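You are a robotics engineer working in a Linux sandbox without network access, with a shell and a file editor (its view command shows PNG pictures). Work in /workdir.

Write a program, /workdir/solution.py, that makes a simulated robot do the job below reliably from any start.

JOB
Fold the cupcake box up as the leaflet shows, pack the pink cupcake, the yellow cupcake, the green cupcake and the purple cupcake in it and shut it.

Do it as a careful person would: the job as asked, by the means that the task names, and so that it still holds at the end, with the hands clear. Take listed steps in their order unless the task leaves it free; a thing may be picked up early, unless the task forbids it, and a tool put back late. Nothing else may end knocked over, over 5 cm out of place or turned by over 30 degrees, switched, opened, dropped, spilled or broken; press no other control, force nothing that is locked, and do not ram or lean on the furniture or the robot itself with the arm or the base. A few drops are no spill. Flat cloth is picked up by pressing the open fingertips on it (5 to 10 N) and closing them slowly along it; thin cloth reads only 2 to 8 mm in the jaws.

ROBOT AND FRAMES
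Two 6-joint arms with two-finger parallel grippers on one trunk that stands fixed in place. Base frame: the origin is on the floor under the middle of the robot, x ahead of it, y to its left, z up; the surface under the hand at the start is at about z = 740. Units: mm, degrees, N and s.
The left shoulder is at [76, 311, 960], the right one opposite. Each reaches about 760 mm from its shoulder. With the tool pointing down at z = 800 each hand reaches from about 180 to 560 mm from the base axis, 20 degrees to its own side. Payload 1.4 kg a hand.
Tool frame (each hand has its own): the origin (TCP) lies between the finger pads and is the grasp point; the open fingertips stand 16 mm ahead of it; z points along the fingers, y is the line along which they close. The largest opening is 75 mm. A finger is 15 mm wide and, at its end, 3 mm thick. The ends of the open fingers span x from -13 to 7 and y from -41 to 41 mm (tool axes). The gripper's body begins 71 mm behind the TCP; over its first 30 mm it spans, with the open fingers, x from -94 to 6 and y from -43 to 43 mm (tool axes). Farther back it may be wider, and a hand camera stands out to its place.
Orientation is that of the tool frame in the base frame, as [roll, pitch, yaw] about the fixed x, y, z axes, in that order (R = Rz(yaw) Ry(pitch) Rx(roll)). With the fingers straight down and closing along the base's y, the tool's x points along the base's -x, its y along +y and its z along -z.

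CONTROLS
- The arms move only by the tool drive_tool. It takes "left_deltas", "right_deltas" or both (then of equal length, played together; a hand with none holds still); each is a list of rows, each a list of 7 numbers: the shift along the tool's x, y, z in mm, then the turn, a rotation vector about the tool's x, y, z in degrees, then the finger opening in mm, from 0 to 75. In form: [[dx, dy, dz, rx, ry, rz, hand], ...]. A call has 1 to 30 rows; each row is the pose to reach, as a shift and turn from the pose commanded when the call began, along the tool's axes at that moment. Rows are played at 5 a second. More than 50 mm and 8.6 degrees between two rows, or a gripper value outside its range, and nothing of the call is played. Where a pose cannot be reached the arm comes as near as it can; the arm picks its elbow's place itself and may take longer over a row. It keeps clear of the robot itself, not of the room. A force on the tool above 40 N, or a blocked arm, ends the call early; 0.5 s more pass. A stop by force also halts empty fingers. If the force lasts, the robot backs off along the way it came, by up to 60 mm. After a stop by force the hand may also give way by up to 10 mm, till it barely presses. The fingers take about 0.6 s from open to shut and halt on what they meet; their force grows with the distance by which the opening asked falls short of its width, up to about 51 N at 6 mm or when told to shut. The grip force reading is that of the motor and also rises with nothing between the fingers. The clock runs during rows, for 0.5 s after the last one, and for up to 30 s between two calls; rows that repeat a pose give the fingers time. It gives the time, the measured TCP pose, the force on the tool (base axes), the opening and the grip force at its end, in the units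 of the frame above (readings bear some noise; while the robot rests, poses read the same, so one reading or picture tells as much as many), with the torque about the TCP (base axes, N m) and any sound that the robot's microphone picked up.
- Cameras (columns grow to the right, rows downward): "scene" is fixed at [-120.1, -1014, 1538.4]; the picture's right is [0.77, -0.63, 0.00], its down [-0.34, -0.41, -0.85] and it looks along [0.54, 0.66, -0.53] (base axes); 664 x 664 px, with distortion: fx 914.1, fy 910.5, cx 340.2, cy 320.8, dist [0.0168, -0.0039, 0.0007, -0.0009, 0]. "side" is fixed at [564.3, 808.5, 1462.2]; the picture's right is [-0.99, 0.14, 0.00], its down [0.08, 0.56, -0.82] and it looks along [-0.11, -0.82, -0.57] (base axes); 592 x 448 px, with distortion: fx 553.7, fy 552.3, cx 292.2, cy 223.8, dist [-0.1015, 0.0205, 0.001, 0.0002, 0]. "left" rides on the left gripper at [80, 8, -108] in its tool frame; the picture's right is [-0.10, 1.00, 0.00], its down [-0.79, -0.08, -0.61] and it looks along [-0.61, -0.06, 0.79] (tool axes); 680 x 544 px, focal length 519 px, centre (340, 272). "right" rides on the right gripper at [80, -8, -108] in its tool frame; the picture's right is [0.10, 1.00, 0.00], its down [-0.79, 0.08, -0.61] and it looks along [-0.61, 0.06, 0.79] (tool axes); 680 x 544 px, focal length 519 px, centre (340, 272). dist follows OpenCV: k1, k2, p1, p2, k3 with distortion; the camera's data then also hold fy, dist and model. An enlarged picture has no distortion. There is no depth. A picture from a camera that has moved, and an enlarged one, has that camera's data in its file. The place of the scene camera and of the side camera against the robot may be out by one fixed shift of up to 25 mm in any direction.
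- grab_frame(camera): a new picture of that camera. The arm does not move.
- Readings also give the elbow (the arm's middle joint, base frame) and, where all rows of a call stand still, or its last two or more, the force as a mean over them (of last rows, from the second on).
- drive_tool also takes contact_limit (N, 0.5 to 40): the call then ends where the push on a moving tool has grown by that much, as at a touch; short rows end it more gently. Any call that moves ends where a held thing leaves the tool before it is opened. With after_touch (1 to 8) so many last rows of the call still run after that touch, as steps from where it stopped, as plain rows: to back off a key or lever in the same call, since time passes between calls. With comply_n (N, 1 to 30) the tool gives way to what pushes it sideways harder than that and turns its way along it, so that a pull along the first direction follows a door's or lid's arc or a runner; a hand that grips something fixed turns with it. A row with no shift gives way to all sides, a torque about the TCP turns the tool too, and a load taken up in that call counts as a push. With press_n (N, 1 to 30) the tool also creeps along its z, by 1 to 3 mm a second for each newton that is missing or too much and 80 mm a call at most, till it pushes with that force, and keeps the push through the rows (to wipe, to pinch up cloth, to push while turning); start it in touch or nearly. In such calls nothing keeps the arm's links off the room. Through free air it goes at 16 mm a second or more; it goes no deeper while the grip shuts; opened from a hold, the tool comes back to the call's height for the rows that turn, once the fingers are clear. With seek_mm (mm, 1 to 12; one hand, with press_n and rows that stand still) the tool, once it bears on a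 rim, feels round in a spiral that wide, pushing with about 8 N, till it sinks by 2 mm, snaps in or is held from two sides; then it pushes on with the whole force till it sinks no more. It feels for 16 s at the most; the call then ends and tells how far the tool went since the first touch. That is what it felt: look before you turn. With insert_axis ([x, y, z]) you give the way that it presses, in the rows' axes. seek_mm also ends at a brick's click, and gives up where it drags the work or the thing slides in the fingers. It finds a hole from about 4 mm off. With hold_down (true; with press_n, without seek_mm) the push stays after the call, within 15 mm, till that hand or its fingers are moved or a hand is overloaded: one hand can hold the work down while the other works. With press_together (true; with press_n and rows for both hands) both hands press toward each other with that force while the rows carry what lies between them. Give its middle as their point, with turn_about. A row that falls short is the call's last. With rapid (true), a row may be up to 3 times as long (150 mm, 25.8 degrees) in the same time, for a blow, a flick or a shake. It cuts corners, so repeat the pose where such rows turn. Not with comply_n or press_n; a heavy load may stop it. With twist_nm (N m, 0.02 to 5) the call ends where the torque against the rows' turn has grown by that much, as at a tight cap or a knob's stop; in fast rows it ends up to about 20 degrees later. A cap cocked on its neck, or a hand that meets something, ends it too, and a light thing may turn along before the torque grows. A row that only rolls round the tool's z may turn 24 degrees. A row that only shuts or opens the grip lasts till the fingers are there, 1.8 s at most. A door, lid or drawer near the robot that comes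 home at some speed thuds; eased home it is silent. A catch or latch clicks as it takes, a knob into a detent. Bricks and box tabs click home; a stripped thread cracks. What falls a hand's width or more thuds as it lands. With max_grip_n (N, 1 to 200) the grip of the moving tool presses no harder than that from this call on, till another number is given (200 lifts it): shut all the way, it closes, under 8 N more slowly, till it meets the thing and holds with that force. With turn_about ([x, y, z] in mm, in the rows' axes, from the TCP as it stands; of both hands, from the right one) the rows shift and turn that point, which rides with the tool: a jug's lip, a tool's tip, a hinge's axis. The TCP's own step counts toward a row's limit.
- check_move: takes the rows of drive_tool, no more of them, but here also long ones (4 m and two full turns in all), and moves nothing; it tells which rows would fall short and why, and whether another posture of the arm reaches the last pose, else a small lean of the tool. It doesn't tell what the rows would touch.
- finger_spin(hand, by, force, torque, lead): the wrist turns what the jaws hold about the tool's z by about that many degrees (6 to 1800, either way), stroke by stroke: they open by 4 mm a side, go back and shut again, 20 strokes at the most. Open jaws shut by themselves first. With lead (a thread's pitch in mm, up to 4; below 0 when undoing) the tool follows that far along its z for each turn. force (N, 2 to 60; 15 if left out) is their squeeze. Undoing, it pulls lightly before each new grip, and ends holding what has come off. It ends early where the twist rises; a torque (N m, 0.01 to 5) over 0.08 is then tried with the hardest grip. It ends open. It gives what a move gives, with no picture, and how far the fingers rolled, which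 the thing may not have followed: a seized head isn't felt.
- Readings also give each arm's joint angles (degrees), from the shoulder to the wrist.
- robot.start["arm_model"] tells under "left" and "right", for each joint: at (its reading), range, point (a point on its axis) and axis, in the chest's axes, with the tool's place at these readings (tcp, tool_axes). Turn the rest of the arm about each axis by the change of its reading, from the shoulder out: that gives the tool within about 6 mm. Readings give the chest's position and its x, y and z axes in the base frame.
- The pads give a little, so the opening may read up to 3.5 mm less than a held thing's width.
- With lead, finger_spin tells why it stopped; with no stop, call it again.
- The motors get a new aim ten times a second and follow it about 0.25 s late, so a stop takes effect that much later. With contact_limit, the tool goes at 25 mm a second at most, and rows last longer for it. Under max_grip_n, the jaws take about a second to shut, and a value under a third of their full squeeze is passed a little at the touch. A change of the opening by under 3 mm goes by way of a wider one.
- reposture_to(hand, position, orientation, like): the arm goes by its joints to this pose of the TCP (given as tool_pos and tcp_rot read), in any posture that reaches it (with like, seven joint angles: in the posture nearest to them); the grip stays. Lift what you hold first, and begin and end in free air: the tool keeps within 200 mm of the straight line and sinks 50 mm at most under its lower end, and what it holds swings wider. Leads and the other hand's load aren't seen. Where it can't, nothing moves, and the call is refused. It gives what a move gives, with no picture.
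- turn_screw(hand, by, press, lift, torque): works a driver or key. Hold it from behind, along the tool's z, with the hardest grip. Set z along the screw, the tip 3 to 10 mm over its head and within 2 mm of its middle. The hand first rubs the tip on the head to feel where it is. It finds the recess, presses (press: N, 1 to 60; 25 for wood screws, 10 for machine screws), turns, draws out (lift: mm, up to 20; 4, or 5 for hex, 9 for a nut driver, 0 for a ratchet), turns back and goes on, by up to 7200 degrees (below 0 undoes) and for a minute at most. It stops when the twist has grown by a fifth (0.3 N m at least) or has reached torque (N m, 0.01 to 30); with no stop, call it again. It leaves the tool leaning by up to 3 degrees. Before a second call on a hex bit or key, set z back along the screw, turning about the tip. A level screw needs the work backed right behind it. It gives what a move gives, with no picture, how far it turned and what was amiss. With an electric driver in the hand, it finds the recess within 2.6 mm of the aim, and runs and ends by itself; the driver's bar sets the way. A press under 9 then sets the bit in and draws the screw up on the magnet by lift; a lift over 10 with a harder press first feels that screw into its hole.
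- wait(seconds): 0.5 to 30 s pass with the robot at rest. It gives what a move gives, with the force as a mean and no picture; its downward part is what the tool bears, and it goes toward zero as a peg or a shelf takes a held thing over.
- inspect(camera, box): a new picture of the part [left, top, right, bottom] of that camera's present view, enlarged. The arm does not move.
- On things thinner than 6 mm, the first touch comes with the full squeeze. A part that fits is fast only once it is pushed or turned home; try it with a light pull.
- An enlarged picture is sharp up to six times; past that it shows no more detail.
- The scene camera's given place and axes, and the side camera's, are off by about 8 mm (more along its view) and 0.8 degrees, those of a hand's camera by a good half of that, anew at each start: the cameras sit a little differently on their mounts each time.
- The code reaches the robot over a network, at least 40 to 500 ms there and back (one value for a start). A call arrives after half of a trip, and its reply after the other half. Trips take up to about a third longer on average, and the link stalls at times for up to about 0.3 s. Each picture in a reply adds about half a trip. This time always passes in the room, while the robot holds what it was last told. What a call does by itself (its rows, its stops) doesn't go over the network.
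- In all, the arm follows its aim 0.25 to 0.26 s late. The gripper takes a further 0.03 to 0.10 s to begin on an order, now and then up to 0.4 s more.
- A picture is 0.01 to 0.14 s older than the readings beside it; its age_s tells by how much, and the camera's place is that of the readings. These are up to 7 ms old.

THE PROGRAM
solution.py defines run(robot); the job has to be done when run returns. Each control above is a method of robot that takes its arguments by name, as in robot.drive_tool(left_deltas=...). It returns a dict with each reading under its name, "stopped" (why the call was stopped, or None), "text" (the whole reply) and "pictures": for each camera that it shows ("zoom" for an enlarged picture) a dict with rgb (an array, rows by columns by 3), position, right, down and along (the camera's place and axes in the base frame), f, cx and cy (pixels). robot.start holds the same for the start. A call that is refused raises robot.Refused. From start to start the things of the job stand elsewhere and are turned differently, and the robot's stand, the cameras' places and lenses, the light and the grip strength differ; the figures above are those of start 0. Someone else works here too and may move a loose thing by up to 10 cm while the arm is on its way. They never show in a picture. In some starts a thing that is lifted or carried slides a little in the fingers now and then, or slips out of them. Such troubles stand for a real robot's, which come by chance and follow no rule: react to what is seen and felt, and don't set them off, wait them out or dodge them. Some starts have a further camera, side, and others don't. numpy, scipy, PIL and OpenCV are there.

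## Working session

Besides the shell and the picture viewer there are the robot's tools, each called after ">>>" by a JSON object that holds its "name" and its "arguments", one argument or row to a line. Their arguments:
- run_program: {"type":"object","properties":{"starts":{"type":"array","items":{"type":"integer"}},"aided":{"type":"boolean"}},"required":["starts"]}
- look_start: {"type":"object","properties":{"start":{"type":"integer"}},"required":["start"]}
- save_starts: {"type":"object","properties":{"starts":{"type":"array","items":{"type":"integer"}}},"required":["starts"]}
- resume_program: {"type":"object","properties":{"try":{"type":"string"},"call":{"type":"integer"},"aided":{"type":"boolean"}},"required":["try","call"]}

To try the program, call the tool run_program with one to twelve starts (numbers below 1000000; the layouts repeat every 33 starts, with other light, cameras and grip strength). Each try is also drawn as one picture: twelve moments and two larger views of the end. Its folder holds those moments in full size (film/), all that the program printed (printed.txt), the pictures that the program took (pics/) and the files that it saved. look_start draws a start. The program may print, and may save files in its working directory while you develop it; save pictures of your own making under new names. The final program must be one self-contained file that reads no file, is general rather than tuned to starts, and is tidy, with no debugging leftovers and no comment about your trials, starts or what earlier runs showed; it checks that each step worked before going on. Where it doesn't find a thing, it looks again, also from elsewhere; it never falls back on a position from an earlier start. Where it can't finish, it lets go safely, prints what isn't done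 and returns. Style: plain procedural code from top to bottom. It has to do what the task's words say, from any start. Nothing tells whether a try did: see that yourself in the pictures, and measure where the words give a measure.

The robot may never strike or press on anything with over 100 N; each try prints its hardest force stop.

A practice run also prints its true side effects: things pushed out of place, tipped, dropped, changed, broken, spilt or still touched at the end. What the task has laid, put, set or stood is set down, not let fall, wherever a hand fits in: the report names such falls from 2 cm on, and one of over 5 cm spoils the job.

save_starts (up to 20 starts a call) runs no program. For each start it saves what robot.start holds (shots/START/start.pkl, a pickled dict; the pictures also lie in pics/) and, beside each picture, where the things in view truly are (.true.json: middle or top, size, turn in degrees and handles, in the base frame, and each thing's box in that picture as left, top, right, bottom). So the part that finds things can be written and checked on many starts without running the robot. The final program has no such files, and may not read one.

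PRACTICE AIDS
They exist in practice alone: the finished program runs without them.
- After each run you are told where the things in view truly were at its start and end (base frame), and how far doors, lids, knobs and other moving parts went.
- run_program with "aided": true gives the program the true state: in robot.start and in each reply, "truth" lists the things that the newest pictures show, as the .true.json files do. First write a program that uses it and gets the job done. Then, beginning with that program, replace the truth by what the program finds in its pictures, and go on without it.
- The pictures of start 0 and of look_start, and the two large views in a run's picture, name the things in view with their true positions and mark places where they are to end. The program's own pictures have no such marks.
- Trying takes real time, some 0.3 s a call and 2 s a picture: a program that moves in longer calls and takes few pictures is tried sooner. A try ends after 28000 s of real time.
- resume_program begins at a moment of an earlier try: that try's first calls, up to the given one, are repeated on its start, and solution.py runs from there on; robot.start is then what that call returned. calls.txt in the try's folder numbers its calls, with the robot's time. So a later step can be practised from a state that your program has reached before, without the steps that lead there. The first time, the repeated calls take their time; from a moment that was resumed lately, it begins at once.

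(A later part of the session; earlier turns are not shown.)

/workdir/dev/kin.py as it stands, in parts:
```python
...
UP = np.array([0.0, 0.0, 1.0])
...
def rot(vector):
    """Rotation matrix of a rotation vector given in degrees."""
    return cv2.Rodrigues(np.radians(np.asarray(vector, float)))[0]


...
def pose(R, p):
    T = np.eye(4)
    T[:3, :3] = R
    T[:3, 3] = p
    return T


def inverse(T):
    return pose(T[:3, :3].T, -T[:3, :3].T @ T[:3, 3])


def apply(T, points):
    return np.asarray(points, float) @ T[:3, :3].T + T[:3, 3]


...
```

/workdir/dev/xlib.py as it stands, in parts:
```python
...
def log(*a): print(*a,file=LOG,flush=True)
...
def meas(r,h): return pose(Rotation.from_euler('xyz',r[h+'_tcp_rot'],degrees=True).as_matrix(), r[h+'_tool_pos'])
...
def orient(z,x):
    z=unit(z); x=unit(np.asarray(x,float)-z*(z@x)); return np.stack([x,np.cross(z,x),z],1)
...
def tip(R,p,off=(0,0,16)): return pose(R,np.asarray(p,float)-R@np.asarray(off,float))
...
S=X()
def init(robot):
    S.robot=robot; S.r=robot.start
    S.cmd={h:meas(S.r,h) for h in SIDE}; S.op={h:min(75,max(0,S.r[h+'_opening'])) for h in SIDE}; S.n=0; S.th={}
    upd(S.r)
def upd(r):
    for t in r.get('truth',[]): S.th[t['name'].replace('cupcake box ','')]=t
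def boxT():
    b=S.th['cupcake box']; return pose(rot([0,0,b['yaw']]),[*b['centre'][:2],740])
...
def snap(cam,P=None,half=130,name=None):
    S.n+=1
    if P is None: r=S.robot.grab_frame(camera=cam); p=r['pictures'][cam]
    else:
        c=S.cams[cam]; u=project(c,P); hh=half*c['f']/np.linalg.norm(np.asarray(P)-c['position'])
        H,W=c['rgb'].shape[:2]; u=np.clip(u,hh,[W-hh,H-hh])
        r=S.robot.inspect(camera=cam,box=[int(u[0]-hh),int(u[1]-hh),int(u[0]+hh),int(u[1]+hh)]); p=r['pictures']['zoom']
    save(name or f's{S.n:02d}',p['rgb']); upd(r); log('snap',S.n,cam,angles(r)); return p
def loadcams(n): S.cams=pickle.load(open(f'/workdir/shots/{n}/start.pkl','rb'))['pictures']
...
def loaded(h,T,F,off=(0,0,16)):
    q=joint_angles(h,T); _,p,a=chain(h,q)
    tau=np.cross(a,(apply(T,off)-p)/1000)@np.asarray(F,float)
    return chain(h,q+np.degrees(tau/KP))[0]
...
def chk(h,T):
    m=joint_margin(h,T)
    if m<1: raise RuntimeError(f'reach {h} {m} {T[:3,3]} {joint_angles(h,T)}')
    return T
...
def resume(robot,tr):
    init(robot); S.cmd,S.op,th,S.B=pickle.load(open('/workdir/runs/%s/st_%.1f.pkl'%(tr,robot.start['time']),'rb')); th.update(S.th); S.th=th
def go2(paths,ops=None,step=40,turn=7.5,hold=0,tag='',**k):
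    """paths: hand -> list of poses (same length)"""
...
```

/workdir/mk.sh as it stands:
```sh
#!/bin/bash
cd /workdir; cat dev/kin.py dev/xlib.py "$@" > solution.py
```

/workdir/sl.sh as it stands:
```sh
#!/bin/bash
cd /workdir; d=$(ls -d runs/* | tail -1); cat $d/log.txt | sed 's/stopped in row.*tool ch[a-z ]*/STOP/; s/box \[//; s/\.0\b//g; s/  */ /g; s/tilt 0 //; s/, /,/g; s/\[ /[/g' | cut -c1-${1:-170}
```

```bash
cd /workdir; head -8 runs/023_start10/calls.txt | tr '\n' ';'; grep -n "" runs/023_start10/calls.txt | sed -n 19,30p | tr '\n' ';'; cat > dev/e9.py <<'EOF'
def run(robot):
    resume(robot,'023_start10'); loadcams(10); B=S.B=boxT(); b=lambda *p: apply(S.B,p); d=lambda *v: S.B[:3,:3]@np.array(v,float)
    h='right'
    def T(a,r=36,dz=0):
        R0=orient(d(0,-math.sin(math.radians(25)),-math.cos(math.radians(25))),d(0,1,0))
        return pose(rot(d(0,1,0)*(90-a))@R0,b(80+r*math.cos(math.radians(a)),30,dz+r*math.sin(math.radians(a))))
    go2({h:[T(55,85,-8)]},{h:50})
    go2({h:[T(50,52,-8)]},{h:50},hold=1)
    go2({h:[T(50,52,0)]},{h:0},hold=1)
    a0=50
    for a,t in ((70,0),(70,20),(90,0),(110,0),(110,20),(125,0)):
        go2({h:[loaded(h,T(x,50),[0,0,-4]) for x in np.linspace(a0,a,4)]},hold=1,tag=None); top=S.th['right side']['now']
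        if t: r=robot.wait(seconds=t)
        a0=max(50,a*.55+8)
        go2({h:[T(x,50) for x in np.linspace(a,a0,4)]},tag=None); go2({h:[S.cmd[h]]},{h:36},tag=None); log('fold',top,'hold',t,'rest',S.th['right side']['now'])
        go2({h:[S.cmd[h]]},{h:0})
EOF
./mk.sh dev/e9.py
```

```text
1 3.9 s drive_tool;2 5.7 s drive_tool;3 5.8 s grab_frame;4 11.9 s drive_tool;5 12.1 s grab_frame;6 13.0 s drive_tool;7 13.8 s drive_tool;8 14.6 s drive_tool;19:19 26.2 s drive_tool;20:20 29.5 s drive_tool;21:21 30.7 s drive_tool;22:22 31.7 s drive_tool;23:23 31.9 s grab_frame;24:24 33.6 s drive_tool;25:25 35.0 s drive_tool;26:26 45.6 s wait;27:27 46.5 s drive_tool;28:28 47.5 s drive_tool;29:29 48.5 s drive_tool;30:30 49.9 s drive_tool;
```

>>> {"name": "resume_program", "arguments": {
  "try": "023_start10",
  "call": 25,
  "aided": true
}}

```text
start 10: the program ran to its end; ended at 119 s after 29 calls; force stops 0; side effects: cake box right side is still touched; picture: runs/024_start10/film.png
truly, at the start (base frame, mm): cupcake box middle [413.0, -6.0, 741.0], turned 173.0 degrees; pink cupcake middle [633.0, 80.0, 761.0], turned -125.0 degrees; cupcake box inside top [413.0, -8.0, 743.0], turned 173.0 degrees; yellow cupcake middle [400.0, 282.0, 761.0], turned 117.0 degrees; green cupcake middle [640.0, 235.0, 761.0], turned -166.0 degrees; purple cupcake middle [444.0, 352.0, 761.0], turned 5.0 degrees; cupcake box right back ear middle [297.0, -99.0, 741.0], turned to 0.0 degrees (shut 90.0, open 0.0); cupcake box right side middle [311.0, 7.0, 741.0], turned to -0.0 degrees (shut 90.0, open 0.0); cupcake box back wall middle [399.0, -113.0, 741.0], turned to -0.0 degrees (shut 90.0, open 0.0); cupcake box right lid wing middle [293.0, -207.0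, 741.0], turned to 0.0 degrees (shut 90.0, open 0.0); cupcake box right front ear middle [325.0, 114.0, 741.0], turned to -0.0 degrees (shut 90.0, open 0.0); cupcake box lid middle [385.0, -215.0, 741.0], turned to -0.0 degrees (shut 90.0, open 0.0); cupcake box front wall middle [427.0, 101.0, 741.0], turned to -0.0 degrees (shut 90.0, open 0.0); cupcake box inner wall middle [435.0, 160.0, 741.0], turned to -0.0 degrees (shut 90.0, open 0.0); cupcake box wall top middle [431.0, 131.0, 741.0], turned to -0.0 degrees (shut 90.0, open 0.0); cupcake box left back ear middle [501.0, -126.0, 741.0], turned to 0.0 degrees (shut 90.0, open 0.0)
truly, at the end (base frame, mm): cupcake box middle [457.0, 0.0, 741.0], turned 168.0 degrees; pink cupcake middle [636.0, 80.0, 761.0], turned -126.0 degrees; cupcake box inside top [457.0, -2.0, 743.0], turned 168.0 degrees; yellow cupcake middle [400.0, 282.0, 761.0], turned 117.0 degrees; green cupcake middle [640.0, 235.0, 761.0], turned -166.0 degrees; purple cupcake middle [444.0, 352.0, 761.0], turned 5.0 degrees; cupcake box right side middle [375.0, 18.0, 767.0], turned to 71.7 degrees (shut 90.0, open 0.0); cupcake box right back ear middle [352.0, -87.0, 767.0], turned to 0.1 degrees (shut 90.0, open 0.0); cupcake box back wall middle [434.0, -106.0, 741.0], turned to 0.0 degrees (shut 90.0, open 0.0); cupcake box right front ear middle [398.0, 123.0, 767.0], turned to 0.8 degrees (shut 90.0, open 0.0); cupcake box right lid wing middle [321.0, -190.0, 742.0], turned to 0.5 degrees (shut 90.0, open 0.0); cupcake box front wall middle [481.0, 105.0, 742.0], turned to 0.1 degrees (shut 90.0, open 0.0); cupcake box lid middle [412.0, -207.0, 742.0], turned to -0.0 degrees (shut 90.0, open 0.0); cupcake box left side middle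 [558.0, -22.0, 742.0], turned to 0.8 degrees (shut 90.0, open 0.0); cupcake box wall top middle [487.0, 135.0, 742.0], turned to -0.0 degrees (shut 90.0, open 0.0); cupcake box left back ear middle [535.0, -127.0, 742.0], turned to 0.7 degrees (shut 90.0, open 0.0)
truly, parts that move: cupcake box right back ear turns from 90 (shut) to 0 (open) degrees: 0 at the start, 0 to 0.1 on the way, 0.1 at the end; cupcake box right side turns from 90 (shut) to 0 (open) degrees: -0 at the start, -0 to 120.2 on the way, 71.7 at the end; cupcake box back wall turns from 90 (shut) to 0 (open) degrees: -0 at the start, -0.1 to 0.9 on the way, 0 at the end; cupcake box right lid wing turns from 90 (shut) to 0 (open) degrees: 0 at the start, 0 to 0.5 on the way, 0.5 at the end; cupcake box right front ear turns from 90 (shut) to 0 (open) degrees: -0 at the start, -0 to 1 on the way, 0.8 at the end; cupcake box lid turns from 90 (shut) to 0 (open) degrees: -0 at the start, -0.4 to 0.1 on the way, -0 at the end; cupcake box front wall turns from 90 (shut) to 0 (open) degrees: -0 at the start, -0 to 1.1 on the way, 0.1 at the end; cupcake box inner wall turns from 90 (shut) to 0 (open) degrees: -0 at the start, -0 to -0 on the way, -0 at the end
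```

```bash
cd /workdir; ./sl.sh
```

```text
 t36 r [119.9 23.7 48.6] F [-1.1 -0.6 1. ] 49.7 443,-12,741] 170 RS=25 RFE=1 
 t37 r [105. 20.8 24.8] F [-0.2 -0.2 -1.2] 49.7 RS=25 RFE=1 
 t39 r [98.7 20.9 37.6] F [0.6 -0.3 -1.2] 1.9 448,-15,744] 169 tilt 1 RS=47 RFE=1 BW=1 LS=1 
fold 68 hold 0 rest 32.4
 t44 r [94.7 20. 36.3] F [0.7 0.2 -1.9] 2.1 457,-18,742] 168 RS=47 RFE=1 LS=1 LBE=1 
fold 66.6 hold 20 rest 37.1
 t70 r [95.6 19.2 37. ] F [0.2 -0.5 -2.6] 2 457,-15,741] 168 RS=48 RFE=1 LS=1 LBE=1 
fold 87.2 hold 0 rest 43.1
 t76 r [88.5 15.8 44.2] F [0.8 -0.4 -2.2] 1.9 461,-12,741] 167 RS=55 RFE=1 LS=1 LBE=1 
 ODD ["right hand out of reach,approached as far as the arm can: row 1 (row 1: the arm can't take that pose from this posture; short by 0 mm and 3 degrees)"]
fold 106 hold 0 rest 53.6
 t84 r [81.8 10.4 50.1] F [0.1 -1.6 -1.1] 1.8 465,-9,741] 167 RS=62 RFE=1 LS=1 LBE=1 
fold 101.1 hold 20 rest 57.5
 t111 r [82.7 16.8 45.9] F [1.4 -1.3 -2.7] 1.7 462,-6,742] 167 RS=64 RFE=1 LS=1 LBE=1 
fold 120.2 hold 0 rest 64
 t119 r [81.7 13.9 51. ] F [0.7 -0.8 -2.3] 2.1 457,0,741] 168 RS=72 RFE=1 LS=1 LBE=1 
```

```bash
cd /workdir
cat > dev/e6.py <<'EOF'
def run(robot):
    resume(robot,'017_start12'); loadcams(12); B=S.B; b=lambda *p: apply(B,p); d=lambda *v: B[:3,:3]@np.array(v,float)
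    h='right'; e=d(0,-1,0)
    def Rt(phi,gam=0): # hand leans inward (-x) by phi, toward the camera by gam
        return rot(d(0,-1,0)*phi)@rot(np.cross(UP,e)*gam)@orient(-UP,e)
    sy=np.sign(Rt(0)[:,1]@d(1,0,0)); thumb=lambda w:(6.5,-sy*w/2,16); outer=lambda w:(6.5,sy*w/2,16)
    level=-2.8
    w=S.r[h+'_opening']; p=apply(meas(S.r,h),thumb(w)); p[2]=744; p-=d(2,0,0)
    go2({h:[loaded(h,tip(Rt(level),p,thumb(w)),[0,0,-24],(0,0,16))]},hold=1,max_grip_n=17); log(S.r['right_gripper_force'])
    for phi,gam in ((0,7),(0,14),(0,21),(0,28),(2,28),(4,28),(7,28),(10,28),(15,28),(20,28),(25,28)):
        w=S.r[h+'_opening']
        go2({h:[chk(h,loaded(h,tip(Rt(level+phi,gam),p,thumb(w)),[0,0,-24],thumb(w if phi else 0)))]},tag=None); log(phi,gam,S.r['right_opening'],S.r['right_gripper_force'],S.th['right side']['now'],apply(inverse(B)@meas(S.r,h),outer(w)),apply(inverse(B)@meas(S.r,h),thumb(w)))
        if S.r[h+'_opening']<50: break
    snap(h)
EOF
./mk.sh dev/e6.py
```

```text
(no output)
```

>>> {"name": "resume_program", "arguments": {
  "try": "017_start12",
  "call": 11,
  "aided": true
}}

```text
start 12: the program crashed; ended at 22 s after 2 calls; force stops 0; side effects: cake box is still touched; cake box right side is still touched; picture: runs/025_start12/film.png
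truly, at the start (base frame, mm): cupcake box middle [460.0, -31.0, 741.0], turned -169.0 degrees; pink cupcake middle [489.0, 248.0, 761.0], turned -169.0 degrees; cupcake box inside top [460.0, -33.0, 743.0], turned -169.0 degrees; yellow cupcake middle [649.0, 124.0, 761.0], turned 170.0 degrees; green cupcake middle [346.0, 222.0, 761.0], turned 104.0 degrees; purple cupcake middle [311.0, 138.0, 761.0], turned -167.0 degrees; cupcake box right side middle [359.0, -50.0, 741.0], turned to -0.0 degrees (shut 90.0, open 0.0); cupcake box right front ear middle [339.0, 55.0, 741.0], turned to -0.0 degrees (shut 90.0, open 0.0); cupcake box right back ear middle [379.0, -156.0, 741.0], turned to 0.0 degrees (shut 90.0, open 0.0); cupcake box front wall middle [440.0, 75.0, 741.0], turned to -0.0 degrees (shut 90.0, open 0.0); cupcake box wall top middle [434.0, 105.0, 741.0], turned to -0.0 degrees (shut 90.0, open 0.0); cupcake box inner wall middle [428.0, 134.0, 741.0], turned to -0.0 degrees (shut 90.0, open 0.0); cupcake box back wall middle [480.0, -137.0, 741.0], turned to -0.0 degrees (shut 90.0, open 0.0); cupcake box right lid wing middle [409.0, -259.0, 741.0], turned to 0.0 degrees (shut 90.0, open 0.0); cupcake box left side middle [561.0, -12.0, 741.0], turned to -0.0 degrees (shut 90.0, open 0.0); cupcake box left front ear middle [541.0, 94.0, 741.0], turned to -0.0 degrees (shut 90.0, open 0.0)
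truly, at the end (base frame, mm): cupcake box middle [459.0, -31.0, 741.0], turned -169.0 degrees; pink cupcake middle [489.0, 248.0, 761.0], turned -169.0 degrees; cupcake box inside top [460.0, -33.0, 743.0], turned -169.0 degrees; yellow cupcake middle [649.0, 124.0, 761.0], turned 170.0 degrees; green cupcake middle [346.0, 222.0, 761.0], turned 104.0 degrees; purple cupcake middle [311.0, 138.0, 761.0], turned -167.0 degrees; cupcake box right side middle [358.0, -50.0, 742.0], turned to 0.7 degrees (shut 90.0, open 0.0); cupcake box right back ear middle [378.0, -156.0, 742.0], turned to 0.1 degrees (shut 90.0, open 0.0); cupcake box right front ear middle [338.0, 55.0, 742.0], turned to 0.0 degrees (shut 90.0, open 0.0); cupcake box back wall middle [480.0, -138.0, 741.0], turned to 0.1 degrees (shut 90.0, open 0.0); cupcake box front wall middle [439.0, 75.0, 742.0], turned to 0.0 degrees (shut 90.0, open 0.0); cupcake box wall top middle [434.0, 105.0, 742.0], turned to -0.0 degrees (shut 90.0, open 0.0); cupcake box left side middle [561.0, -12.0, 742.0], turned to -0.0 degrees (shut 90.0, open 0.0); cupcake box inner wall middle [428.0, 134.0, 742.0], turned to -0.0 degrees (shut 90.0, open 0.0); cupcake box right lid wing middle [409.0, -259.0, 742.0], turned to 0.0 degrees (shut 90.0, open 0.0); cupcake box left back ear middle [581.0, -118.0, 742.0], turned to 0.0 degrees (shut 90.0, open 0.0)
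truly, parts that move: cupcake box right side turns from 90 (shut) to 0 (open) degrees: -0 at the start, -0 to 0.7 on the way, 0.7 at the end; cupcake box right front ear turns from 90 (shut) to 0 (open) degrees: -0 at the start, -0 to -0 on the way, 0 at the end; cupcake box right back ear turns from 90 (shut) to 0 (open) degrees: 0 at the start, 0 to 0.1 on the way, 0.1 at the end; cupcake box front wall turns from 90 (shut) to 0 (open) degrees: -0 at the start, -0 to -0 on the way, 0 at the end; cupcake box wall top turns from 90 (shut) to 0 (open) degrees: -0 at the start, -0 to -0 on the way, -0 at the end; cupcake box inner wall turns from 90 (shut) to 0 (open) degrees: -0 at the start, -0 to -0 on the way, -0 at the end; cupcake box back wall turns from 90 (shut) to 0 (open) degrees: -0 at the start, -0 to 0.1 on the way, 0.1 at the end; cupcake box right lid wing turns from 90 (shut) to 0 (open) degrees: 0 at the start, 0 to 0 on the way, 0 at the end
Traceback (most recent call last):
  File "solution.py", line 238, in run
    go2({h:[chk(h,loaded(h,tip(Rt(level+phi,gam),p,thumb(w)),[0,0,-24],thumb(w if phi else 0)))]},tag=None); log(phi,gam,S.r['right_opening'],S.r['right_gripper_force'],S.th['right side']['now'],apply(inverse(B)@meas(S.r,h),outer(w)),apply(inverse(B)@meas(S.r,h),thumb(w)))
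            ~~~^^^^^^^^^^^^^^^^^^^^^^^^^^^^^^^^^^^^^^^^^^^^^^^^^^^^^^^^^^^^^^^^^^^^^^^^^^^^^^^^
  File "solution.py", line 195, in chk
    if m<1: raise RuntimeError(f'reach {h} {m} {T[:3,3]} {joint_angles(h,T)}')
            ^^^^^^^^^^^^^^^^^^^^^^^^^^^^^^^^^^^^^^^^^^^^^^^^^^^^^^^^^^^^^^^^^^
RuntimeError: reach right -1.596848090723995 [320.2 -83.3 710.9] [ 40.1  46.9 105.   43.2 103.6 119.6]
```

```bash
cd /workdir; ./sl.sh
```

```text
 t22 r [102. 4.7 0.3] F [-2. -0.2 -22.7] 64.3 459,-31,741] -169 
10.8
0 7 64.2 10.3 0.7 [133.4 -4.7 -0.1] [69.2 -5.2 2.9]
```

```bash
cd /workdir; cat > dev/e10.py <<'EOF'
def run(robot):
    init(robot); loadcams(12); S.B=boxT(); b=lambda *p: apply(S.B,p); d=lambda *v: S.B[:3,:3]@np.array(v,float)
    h='right'
    def Rt(phi,gam=0,psi=0): # hand leans inward by phi, toward the camera by gam; psi>0: rear vertex leads
        u=d(-1,0,0); e=d(0,1,0); n=np.cross(UP,u)@e
        return rot(np.cross(UP,u)*phi)@rot(UP*psi*n)@rot(np.cross(UP,e)*gam)@orient(-UP,e)
    sy=np.sign(Rt(0)[:,1]@d(1,0,0)); thumb=lambda w,x=6.5:(x,-sy*w/2,16); outer=lambda w,x=6.5:(x,sy*w/2,16)
    go2({h:[tip(Rt(0),b(63,0,120),thumb(75)),tip(Rt(0),b(63,0,30),thumb(75))]},hold=1,tag=None)
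    zs=[]
    for phi,off,x in ((-8,outer(75,0),138),(4,thumb(75,0),63)):
        T=tip(Rt(phi),b(x,0,3),off)
        go2({h:[tip(Rt(phi),b(x,0,15),off),T]+[loaded(h,T,[0,0,-f],off) for f in (5,10,15)]},hold=1,tag=None)
        z=apply(inverse(S.B)@meas(S.r,h),off); zs.append(z[2])
        go2({h:[T,tip(Rt(phi),b(x,0,15),off)]},tag=None)
    level=math.degrees((zs[0]-zs[1])/75); log('level',level,zs)
    for N,gam,psi,g0 in ((16,25,0,0),(16,25,10,0),(16,0,10,0),(16,0,-10,0),(10,25,10,0),(16,20,0,20)):
        S.B=boxT(); log('TRIAL',N,gam,psi,g0)
        T=tip(Rt(level,g0,psi),b(62,0,zs[1]),thumb(75))
        go2({h:[tip(Rt(level,g0,psi),b(62,0,15),thumb(75)),T]+[loaded(h,T,[0,0,-f],(0,0,16)) for f in (8,15,22)]},{h:75},hold=1,tag=None,max_grip_n=N)
        go2({h:[S.cmd[h]]},{h:0},hold=0,tag=None,max_grip_n=N)
        w=S.r[h+'_opening']; p=apply(meas(S.r,h),thumb(w)); p[2]=740+zs[1]; out=['w%.1f f%.0f'%(w,S.r['right_gripper_force'])]
        steps=[(0,g0+(gam-g0)*t,psi) for t in (.33,.66,1)]*(gam!=g0)+[(0,gam,0)]*(gam>0 and psi!=0)+[(x,gam,0 if gam else psi) for x in (3,6,10,15,20)]
        for phi,g,ps in steps:
            w=S.r[h+'_opening']
            go2({h:[chk(h,loaded(h,tip(Rt(level+phi,g,ps),p,thumb(w)),[0,0,-22],thumb(w if phi else 0)))]},tag=None)
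            out.append('%d/%d:%.1f(%.0f)'%(phi,g,S.th['right side']['now'],S.r['right_opening']))
            if S.r[h+'_opening']<55: break
        log(*out)
        ok=S.th['right side']['now']>12
        go2({h:[S.cmd[h]]},{h:75},tag=None,max_grip_n=200)
        M=meas(S.r,h); M[2,3]+=15; go2({h:[M]},tag=None)
        if ok:
            T=tip(Rt(0),b(118,0,8),thumb(75)); go2({h:[tip(Rt(0),b(118,0,40),thumb(75)),T,loaded(h,T,[0,0,-15],thumb(75)),T,tip(Rt(0),b(118,0,40),thumb(75))]},tag='flatten')
            if S.th['right side']['now']>1.5: break
EOF
./mk.sh dev/e10.py
```

```text
(no output)
```

>>> {"name": "run_program", "arguments": {
  "starts": [12],
  "aided": true
}}

```text
start 12: the program ran to its end; ended at 88 s after 46 calls; force stops 0; side effects: none; picture: runs/026_start12/film.png
truly, at the start (base frame, mm): cupcake box middle [460.0, -31.0, 741.0], turned -169.0 degrees; pink cupcake middle [489.0, 248.0, 761.0], turned -169.0 degrees; cupcake box inside top [460.0, -33.0, 743.0], turned -169.0 degrees; yellow cupcake middle [649.0, 124.0, 761.0], turned 170.0 degrees; green cupcake middle [346.0, 222.0, 761.0], turned 104.0 degrees; purple cupcake middle [311.0, 138.0, 761.0], turned -167.0 degrees; cupcake box right side middle [359.0, -50.0, 741.0], turned to -0.0 degrees (shut 90.0, open 0.0); cupcake box right front ear middle [339.0, 55.0, 741.0], turned to -0.0 degrees (shut 90.0, open 0.0); cupcake box right back ear middle [379.0, -156.0, 741.0], turned to 0.0 degrees (shut 90.0, open 0.0); cupcake box front wall middle [440.0, 75.0, 741.0], turned to -0.0 degrees (shut 90.0, open 0.0); cupcake box wall top middle [434.0, 105.0, 741.0], turned to -0.0 degrees (shut 90.0, open 0.0); cupcake box inner wall middle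 [428.0, 134.0, 741.0], turned to -0.0 degrees (shut 90.0, open 0.0); cupcake box back wall middle [480.0, -137.0, 741.0], turned to -0.0 degrees (shut 90.0, open 0.0); cupcake box right lid wing middle [409.0, -259.0, 741.0], turned to 0.0 degrees (shut 90.0, open 0.0); cupcake box left side middle [561.0, -12.0, 741.0], turned to -0.0 degrees (shut 90.0, open 0.0); cupcake box left front ear middle [541.0, 94.0, 741.0], turned to -0.0 degrees (shut 90.0, open 0.0)
truly, at the end (base frame, mm): cupcake box middle [435.0, -30.0, 741.0], turned -168.0 degrees; pink cupcake middle [489.0, 248.0, 761.0], turned -169.0 degrees; cupcake box inside top [436.0, -32.0, 743.0], turned -168.0 degrees; yellow cupcake middle [649.0, 124.0, 761.0], turned 170.0 degrees; green cupcake middle [346.0, 222.0, 761.0], turned 104.0 degrees; purple cupcake middle [309.0, 138.0, 761.0], turned -167.0 degrees; cupcake box right side middle [334.0, -52.0, 742.0], turned to 0.8 degrees (shut 90.0, open 0.0); cupcake box right back ear middle [357.0, -157.0, 742.0], turned to 0.5 degrees (shut 90.0, open 0.0); cupcake box right front ear middle [312.0, 54.0, 742.0], turned to 0.6 degrees (shut 90.0, open 0.0); cupcake box back wall middle [458.0, -136.0, 742.0], turned to 0.0 degrees (shut 90.0, open 0.0); cupcake box front wall middle [413.0, 76.0, 742.0], turned to 0.1 degrees (shut 90.0, open 0.0); cupcake box wall top middle [406.0, 105.0, 742.0], turned to -0.0 degrees (shut 90.0, open 0.0); cupcake box right lid wing middle [390.0, -259.0, 742.0], turned to 0.1 degrees (shut 90.0, open 0.0); cupcake box inner wall middle [400.0, 134.0, 742.0], turned to -0.0 degrees (shut 90.0, open 0.0); cupcake box left side middle [536.0, -8.0, 742.0], turned to 0.1 degrees (shut 90.0, open 0.0);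 cupcake box lid middle [479.0, -237.0, 742.0], turned to -0.1 degrees (shut 90.0, open 0.0)
truly, parts that move: cupcake box right side turns from 90 (shut) to 0 (open) degrees: -0 at the start, -0 to 4.7 on the way, 0.8 at the end; cupcake box right front ear turns from 90 (shut) to 0 (open) degrees: -0 at the start, -0 to 0.7 on the way, 0.6 at the end; cupcake box right back ear turns from 90 (shut) to 0 (open) degrees: 0 at the start, 0 to 0.6 on the way, 0.5 at the end; cupcake box front wall turns from 90 (shut) to 0 (open) degrees: -0 at the start, -0 to 0.3 on the way, 0.1 at the end; cupcake box wall top turns from 90 (shut) to 0 (open) degrees: -0 at the start, -0 to -0 on the way, -0 at the end; cupcake box inner wall turns from 90 (shut) to 0 (open) degrees: -0 at the start, -0 to -0 on the way, -0 at the end; cupcake box back wall turns from 90 (shut) to 0 (open) degrees: -0 at the start, -0 to 0.2 on the way, 0 at the end; cupcake box right lid wing turns from 90 (shut) to 0 (open) degrees: 0 at the start, 0 to 0.1 on the way, 0.1 at the end
```

```bash
cd /workdir; ./sl.sh
```

```text
level -2.7463404558112336 [np.float64(0.8655518224860472),np.float64(4.460503072583137)]
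TRIAL 16 25 0 0
w66.3 f14 0/8:0.2(66) 0/16:0.3(66) 0/25:0.3(66) 3/25:3.8(66) 6/25:1.1(49)
TRIAL 16 25 10 0
w70.2 f10 0/8:0.8(70) 0/16:1.5(69) 0/25:0(67) 0/25:0.5(66) 3/25:4.7(66) 6/25:0.8(57) 10/25:0.8(44)
TRIAL 16 0 10 0
w70.9 f12 3/0:0.2(57) 6/0:0.2(35)
TRIAL 16 0 -10 0
w12.8 f4 3/0:0(0)
TRIAL 10 25 10 0
w29.8 f7 0/8:-0(24)
TRIAL 16 20 0 20
w64.5 f13 3/20:0.8(54)
```

```bash
cd /workdir
tail -3 runs/024_start10/calls.txt; cat > dev/e9.py <<'EOF'
def run(robot):
    resume(robot,'024_start10'); loadcams(10); B=S.B; b=lambda *p: apply(S.B,p); d=lambda *v: S.B[:3,:3]@np.array(v,float)
    h='right'
    def T(a,r=36,dz=0):
        R0=orient(d(0,-math.sin(math.radians(25)),-math.cos(math.radians(25))),d(0,1,0))
        return pose(rot(d(0,1,0)*(90-a))@R0,b(80+r*math.cos(math.radians(a)),30,dz+r*math.sin(math.radians(a))))
    a0=77
    for a,t,n in ((120,0,1),(120,0,4),(120,5,1),(120,30,1),(120,90,1),(120,0,1)):
        for i in range(n):
            go2({h:[loaded(h,T(x,50),[0,0,-4]) for x in np.linspace(a0,a,4)]},hold=1,tag=None); top=S.th['right side']['now']
            t0=time.time()
            for k in range(0,t,30): r=robot.wait(seconds=min(30,t))
            if t: upd(r); log('real',time.time()-t0,S.th['right side']['now'])
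            a0=80+t/10
            go2({h:[T(x,50) for x in np.linspace(a,a0,4)]},tag=None)
        go2({h:[S.cmd[h]]},{h:36},tag=None); log('fold',top,'hold',t,'n',n,'rest',S.th['right side']['now'])
        if t>=90: r=robot.wait(seconds=30); upd(r); log('  30 s later',S.th['right side']['now'])
        go2({h:[S.cmd[h]]},{h:0},tag=None)
EOF
./mk.sh dev/e9.py
```

```text
52 116.6 s drive_tool
53 118.0 s drive_tool
54 119.1 s drive_tool
```

>>> {"name": "resume_program", "arguments": {
  "try": "024_start10",
  "call": 54,
  "aided": true
}}

```text
start 10: the program ran to its end; ended at 331 s after 36 calls; force stops 0; side effects: none; picture: runs/027_start10/film.png
truly, at the start (base frame, mm): cupcake box middle [413.0, -6.0, 741.0], turned 173.0 degrees; pink cupcake middle [633.0, 80.0, 761.0], turned -125.0 degrees; cupcake box inside top [413.0, -8.0, 743.0], turned 173.0 degrees; yellow cupcake middle [400.0, 282.0, 761.0], turned 117.0 degrees; green cupcake middle [640.0, 235.0, 761.0], turned -166.0 degrees; purple cupcake middle [444.0, 352.0, 761.0], turned 5.0 degrees; cupcake box right back ear middle [297.0, -99.0, 741.0], turned to 0.0 degrees (shut 90.0, open 0.0); cupcake box right side middle [311.0, 7.0, 741.0], turned to -0.0 degrees (shut 90.0, open 0.0); cupcake box back wall middle [399.0, -113.0, 741.0], turned to -0.0 degrees (shut 90.0, open 0.0); cupcake box right lid wing middle [293.0, -207.0, 741.0], turned to 0.0 degrees (shut 90.0, open 0.0); cupcake box right front ear middle [325.0, 114.0, 741.0], turned to -0.0 degrees (shut 90.0, open 0.0); cupcake box lid middle [385.0, -215.0, 741.0], turned to -0.0 degrees (shut 90.0, open 0.0); cupcake box front wall middle [427.0, 101.0, 741.0], turned to -0.0 degrees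 (shut 90.0, open 0.0); cupcake box inner wall middle [435.0, 160.0, 741.0], turned to -0.0 degrees (shut 90.0, open 0.0); cupcake box wall top middle [431.0, 131.0, 741.0], turned to -0.0 degrees (shut 90.0, open 0.0); cupcake box left back ear middle [501.0, -126.0, 741.0], turned to 0.0 degrees (shut 90.0, open 0.0)
truly, at the end (base frame, mm): cupcake box middle [437.0, 7.0, 742.0], turned 172.0 degrees; pink cupcake middle [648.0, 79.0, 761.0], turned -125.0 degrees; cupcake box inside top [437.0, 5.0, 743.0], turned 172.0 degrees; yellow cupcake middle [400.0, 282.0, 761.0], turned 117.0 degrees; green cupcake middle [640.0, 235.0, 761.0], turned -166.0 degrees; purple cupcake middle [444.0, 352.0, 761.0], turned 5.0 degrees; cupcake box right side middle [343.0, 19.0, 761.0], turned to 48.0 degrees (shut 90.0, open 0.0); cupcake box right back ear middle [329.0, -87.0, 761.0], turned to 0.1 degrees (shut 90.0, open 0.0); cupcake box back wall middle [422.0, -101.0, 742.0], turned to 0.0 degrees (shut 90.0, open 0.0); cupcake box right front ear middle [358.0, 126.0, 761.0], turned to 0.8 degrees (shut 90.0, open 0.0); cupcake box right lid wing middle [317.0, -194.0, 742.0], turned to 0.6 degrees (shut 90.0, open 0.0); cupcake box front wall middle [451.0, 114.0, 742.0], turned to -0.0 degrees (shut 90.0, open 0.0); cupcake box lid middle [409.0, -203.0, 742.0], turned to -0.0 degrees (shut 90.0, open 0.0); cupcake box left side middle [539.0, -7.0, 742.0], turned to 0.7 degrees (shut 90.0, open 0.0); cupcake box left back ear middle [525.0, -114.0, 742.0], turned to 0.7 degrees (shut 90.0, open 0.0); cupcake box wall top middle [455.0, 144.0, 741.0], turned to 0.0 degrees (shut 90.0, open 0.0)
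truly, parts that move: cupcake box right back ear turns from 90 (shut) to 0 (open) degrees: 0 at the start, 0 to 0.1 on the way, 0.1 at the end; cupcake box right side turns from 90 (shut) to 0 (open) degrees: -0 at the start, -0 to 120.2 on the way, 48 at the end; cupcake box back wall turns from 90 (shut) to 0 (open) degrees: -0 at the start, -0.1 to 0.9 on the way, 0 at the end; cupcake box right lid wing turns from 90 (shut) to 0 (open) degrees: 0 at the start, 0 to 0.6 on the way, 0.6 at the end; cupcake box right front ear turns from 90 (shut) to 0 (open) degrees: -0 at the start, -0 to 1 on the way, 0.8 at the end; cupcake box lid turns from 90 (shut) to 0 (open) degrees: -0 at the start, -0.1 to 0.2 on the way, -0 at the end; cupcake box front wall turns from 90 (shut) to 0 (open) degrees: -0 at the start, -0 to 0.4 on the way, -0 at the end; cupcake box inner wall turns from 90 (shut) to 0 (open) degrees: -0 at the start, -0 to -0 on the way, -0 at the end
```

```bash
cd /workdir; ./sl.sh
```

```text
fold 115.4 hold 0 n 1 rest 64.6
 ODD ["right hand out of reach,approached as far as the arm can: row 1 (row 1: the arm can't take that pose from this posture; short by 0 mm and 3 degrees)"]
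fold 111.1 hold 0 n 4 rest 64.6
real 3.2642269134521484 30.2
fold 30.2 hold 5 n 1 rest 35.5
real 12.002814531326294 48
fold 48 hold 30 n 1 rest 44.1
real 35.65610694885254 48
fold 48 hold 90 n 1 rest 48
 30 s later 48
fold 48 hold 0 n 1 rest 45.4
```

```bash
cd /workdir; cat > dev/e9.py <<'EOF'
def run(robot):
    resume(robot,'024_start10'); loadcams(10); h='right'
    log(S.th['right side']['now'])
    for k in range(4): r=robot.wait(seconds=30); upd(r); log(S.th['right side']['now'],r['right_moment'])
    T=S.cmd[h].copy(); T[:3,3]-=T[:3,2]*40
    go2({h:[S.cmd[h],T]},{h:75}); log('rest',S.th['right side']['now'])
    r=robot.wait(seconds=30); upd(r); log('  30 s later',S.th['right side']['now'])
EOF
./mk.sh dev/e9.py
```

```text
(no output)
```

>>> {"name": "resume_program", "arguments": {
  "try": "024_start10",
  "call": 51,
  "aided": true
}}

```text
start 10: the program ran to its end; ended at 269 s after 6 calls; force stops 0; side effects: none; picture: runs/028_start10/film.png
truly, at the start (base frame, mm): cupcake box middle [413.0, -6.0, 741.0], turned 173.0 degrees; pink cupcake middle [633.0, 80.0, 761.0], turned -125.0 degrees; cupcake box inside top [413.0, -8.0, 743.0], turned 173.0 degrees; yellow cupcake middle [400.0, 282.0, 761.0], turned 117.0 degrees; green cupcake middle [640.0, 235.0, 761.0], turned -166.0 degrees; purple cupcake middle [444.0, 352.0, 761.0], turned 5.0 degrees; cupcake box right back ear middle [297.0, -99.0, 741.0], turned to 0.0 degrees (shut 90.0, open 0.0); cupcake box right side middle [311.0, 7.0, 741.0], turned to -0.0 degrees (shut 90.0, open 0.0); cupcake box back wall middle [399.0, -113.0, 741.0], turned to -0.0 degrees (shut 90.0, open 0.0); cupcake box right lid wing middle [293.0, -207.0, 741.0], turned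 to 0.0 degrees (shut 90.0, open 0.0); cupcake box right front ear middle [325.0, 114.0, 741.0], turned to -0.0 degrees (shut 90.0, open 0.0); cupcake box lid middle [385.0, -215.0, 741.0], turned to -0.0 degrees (shut 90.0, open 0.0); cupcake box front wall middle [427.0, 101.0, 741.0], turned to -0.0 degrees (shut 90.0, open 0.0); cupcake box inner wall middle [435.0, 160.0, 741.0], turned to -0.0 degrees (shut 90.0, open 0.0); cupcake box wall top middle [431.0, 131.0, 741.0], turned to -0.0 degrees (shut 90.0, open 0.0); cupcake box left back ear middle [501.0, -126.0, 741.0], turned to 0.0 degrees (shut 90.0, open 0.0)
truly, at the end (base frame, mm): cupcake box middle [460.0, -1.0, 741.0], turned 169.0 degrees; pink cupcake middle [636.0, 80.0, 761.0], turned -126.0 degrees; cupcake box inside top [459.0, -3.0, 743.0], turned 169.0 degrees; yellow cupcake middle [400.0, 282.0, 761.0], turned 117.0 degrees; green cupcake middle [640.0, 235.0, 761.0], turned -166.0 degrees; purple cupcake middle [444.0, 352.0, 761.0], turned 5.0 degrees; cupcake box right back ear middle [357.0, -91.0, 767.0], turned to 0.1 degrees (shut 90.0, open 0.0); cupcake box back wall middle [440.0, -108.0, 742.0], turned to 0.0 degrees (shut 90.0, open 0.0); cupcake box right side middle [376.0, 14.0, 767.0], turned to 71.6 degrees (shut 90.0, open 0.0); cupcake box lid middle [421.0, -209.0, 742.0], turned to -0.0 degrees (shut 90.0, open 0.0); cupcake box left back ear middle [541.0, -126.0, 742.0], turned to 0.6 degrees (shut 90.0, open 0.0); cupcake box right lid wing middle [330.0, -195.0, 742.0], turned to 0.4 degrees (shut 90.0, open 0.0); cupcake box left side middle [561.0, -20.0, 742.0], turned to 0.7 degrees (shut 90.0, open 0.0); cupcake box right front ear middle [396.0, 120.0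, 767.0], turned to 0.7 degrees (shut 90.0, open 0.0); cupcake box front wall middle [479.0, 105.0, 742.0], turned to 0.1 degrees (shut 90.0, open 0.0); cupcake box left lid wing middle [511.0, -229.0, 742.0], turned to 0.4 degrees (shut 90.0, open 0.0)
truly, parts that move: cupcake box right back ear turns from 90 (shut) to 0 (open) degrees: 0 at the start, 0 to 0.1 on the way, 0.1 at the end; cupcake box right side turns from 90 (shut) to 0 (open) degrees: -0 at the start, -0 to 121.1 on the way, 71.6 at the end; cupcake box back wall turns from 90 (shut) to 0 (open) degrees: -0 at the start, -0.1 to 0.9 on the way, 0 at the end; cupcake box right lid wing turns from 90 (shut) to 0 (open) degrees: 0 at the start, 0 to 0.5 on the way, 0.4 at the end; cupcake box right front ear turns from 90 (shut) to 0 (open) degrees: -0 at the start, -0 to 1 on the way, 0.7 at the end; cupcake box lid turns from 90 (shut) to 0 (open) degrees: -0 at the start, -0.1 to 0.1 on the way, -0 at the end; cupcake box front wall turns from 90 (shut) to 0 (open) degrees: -0 at the start, -0 to 0.4 on the way, 0.1 at the end; cupcake box inner wall turns from 90 (shut) to 0 (open) degrees: -0 at the start, -0 to -0 on the way, -0 at the end
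```

```bash
cd /workdir; ./sl.sh
```

```text
120.2
120.7 [-0.02,0.03,-0.04]
120.9 [-0.04,-0.05,-0.02]
121 [0.04,0.03,-0.09]
121.1 [0,-0.02,0]
 t238 r [38.2 43.6 46.2] F [-1.6 -0.7 -0.5] 74.8 460,-1,741] 169 RS=72 LS=1 RFE=1 
rest 71.6
 30 s later 71.6
```

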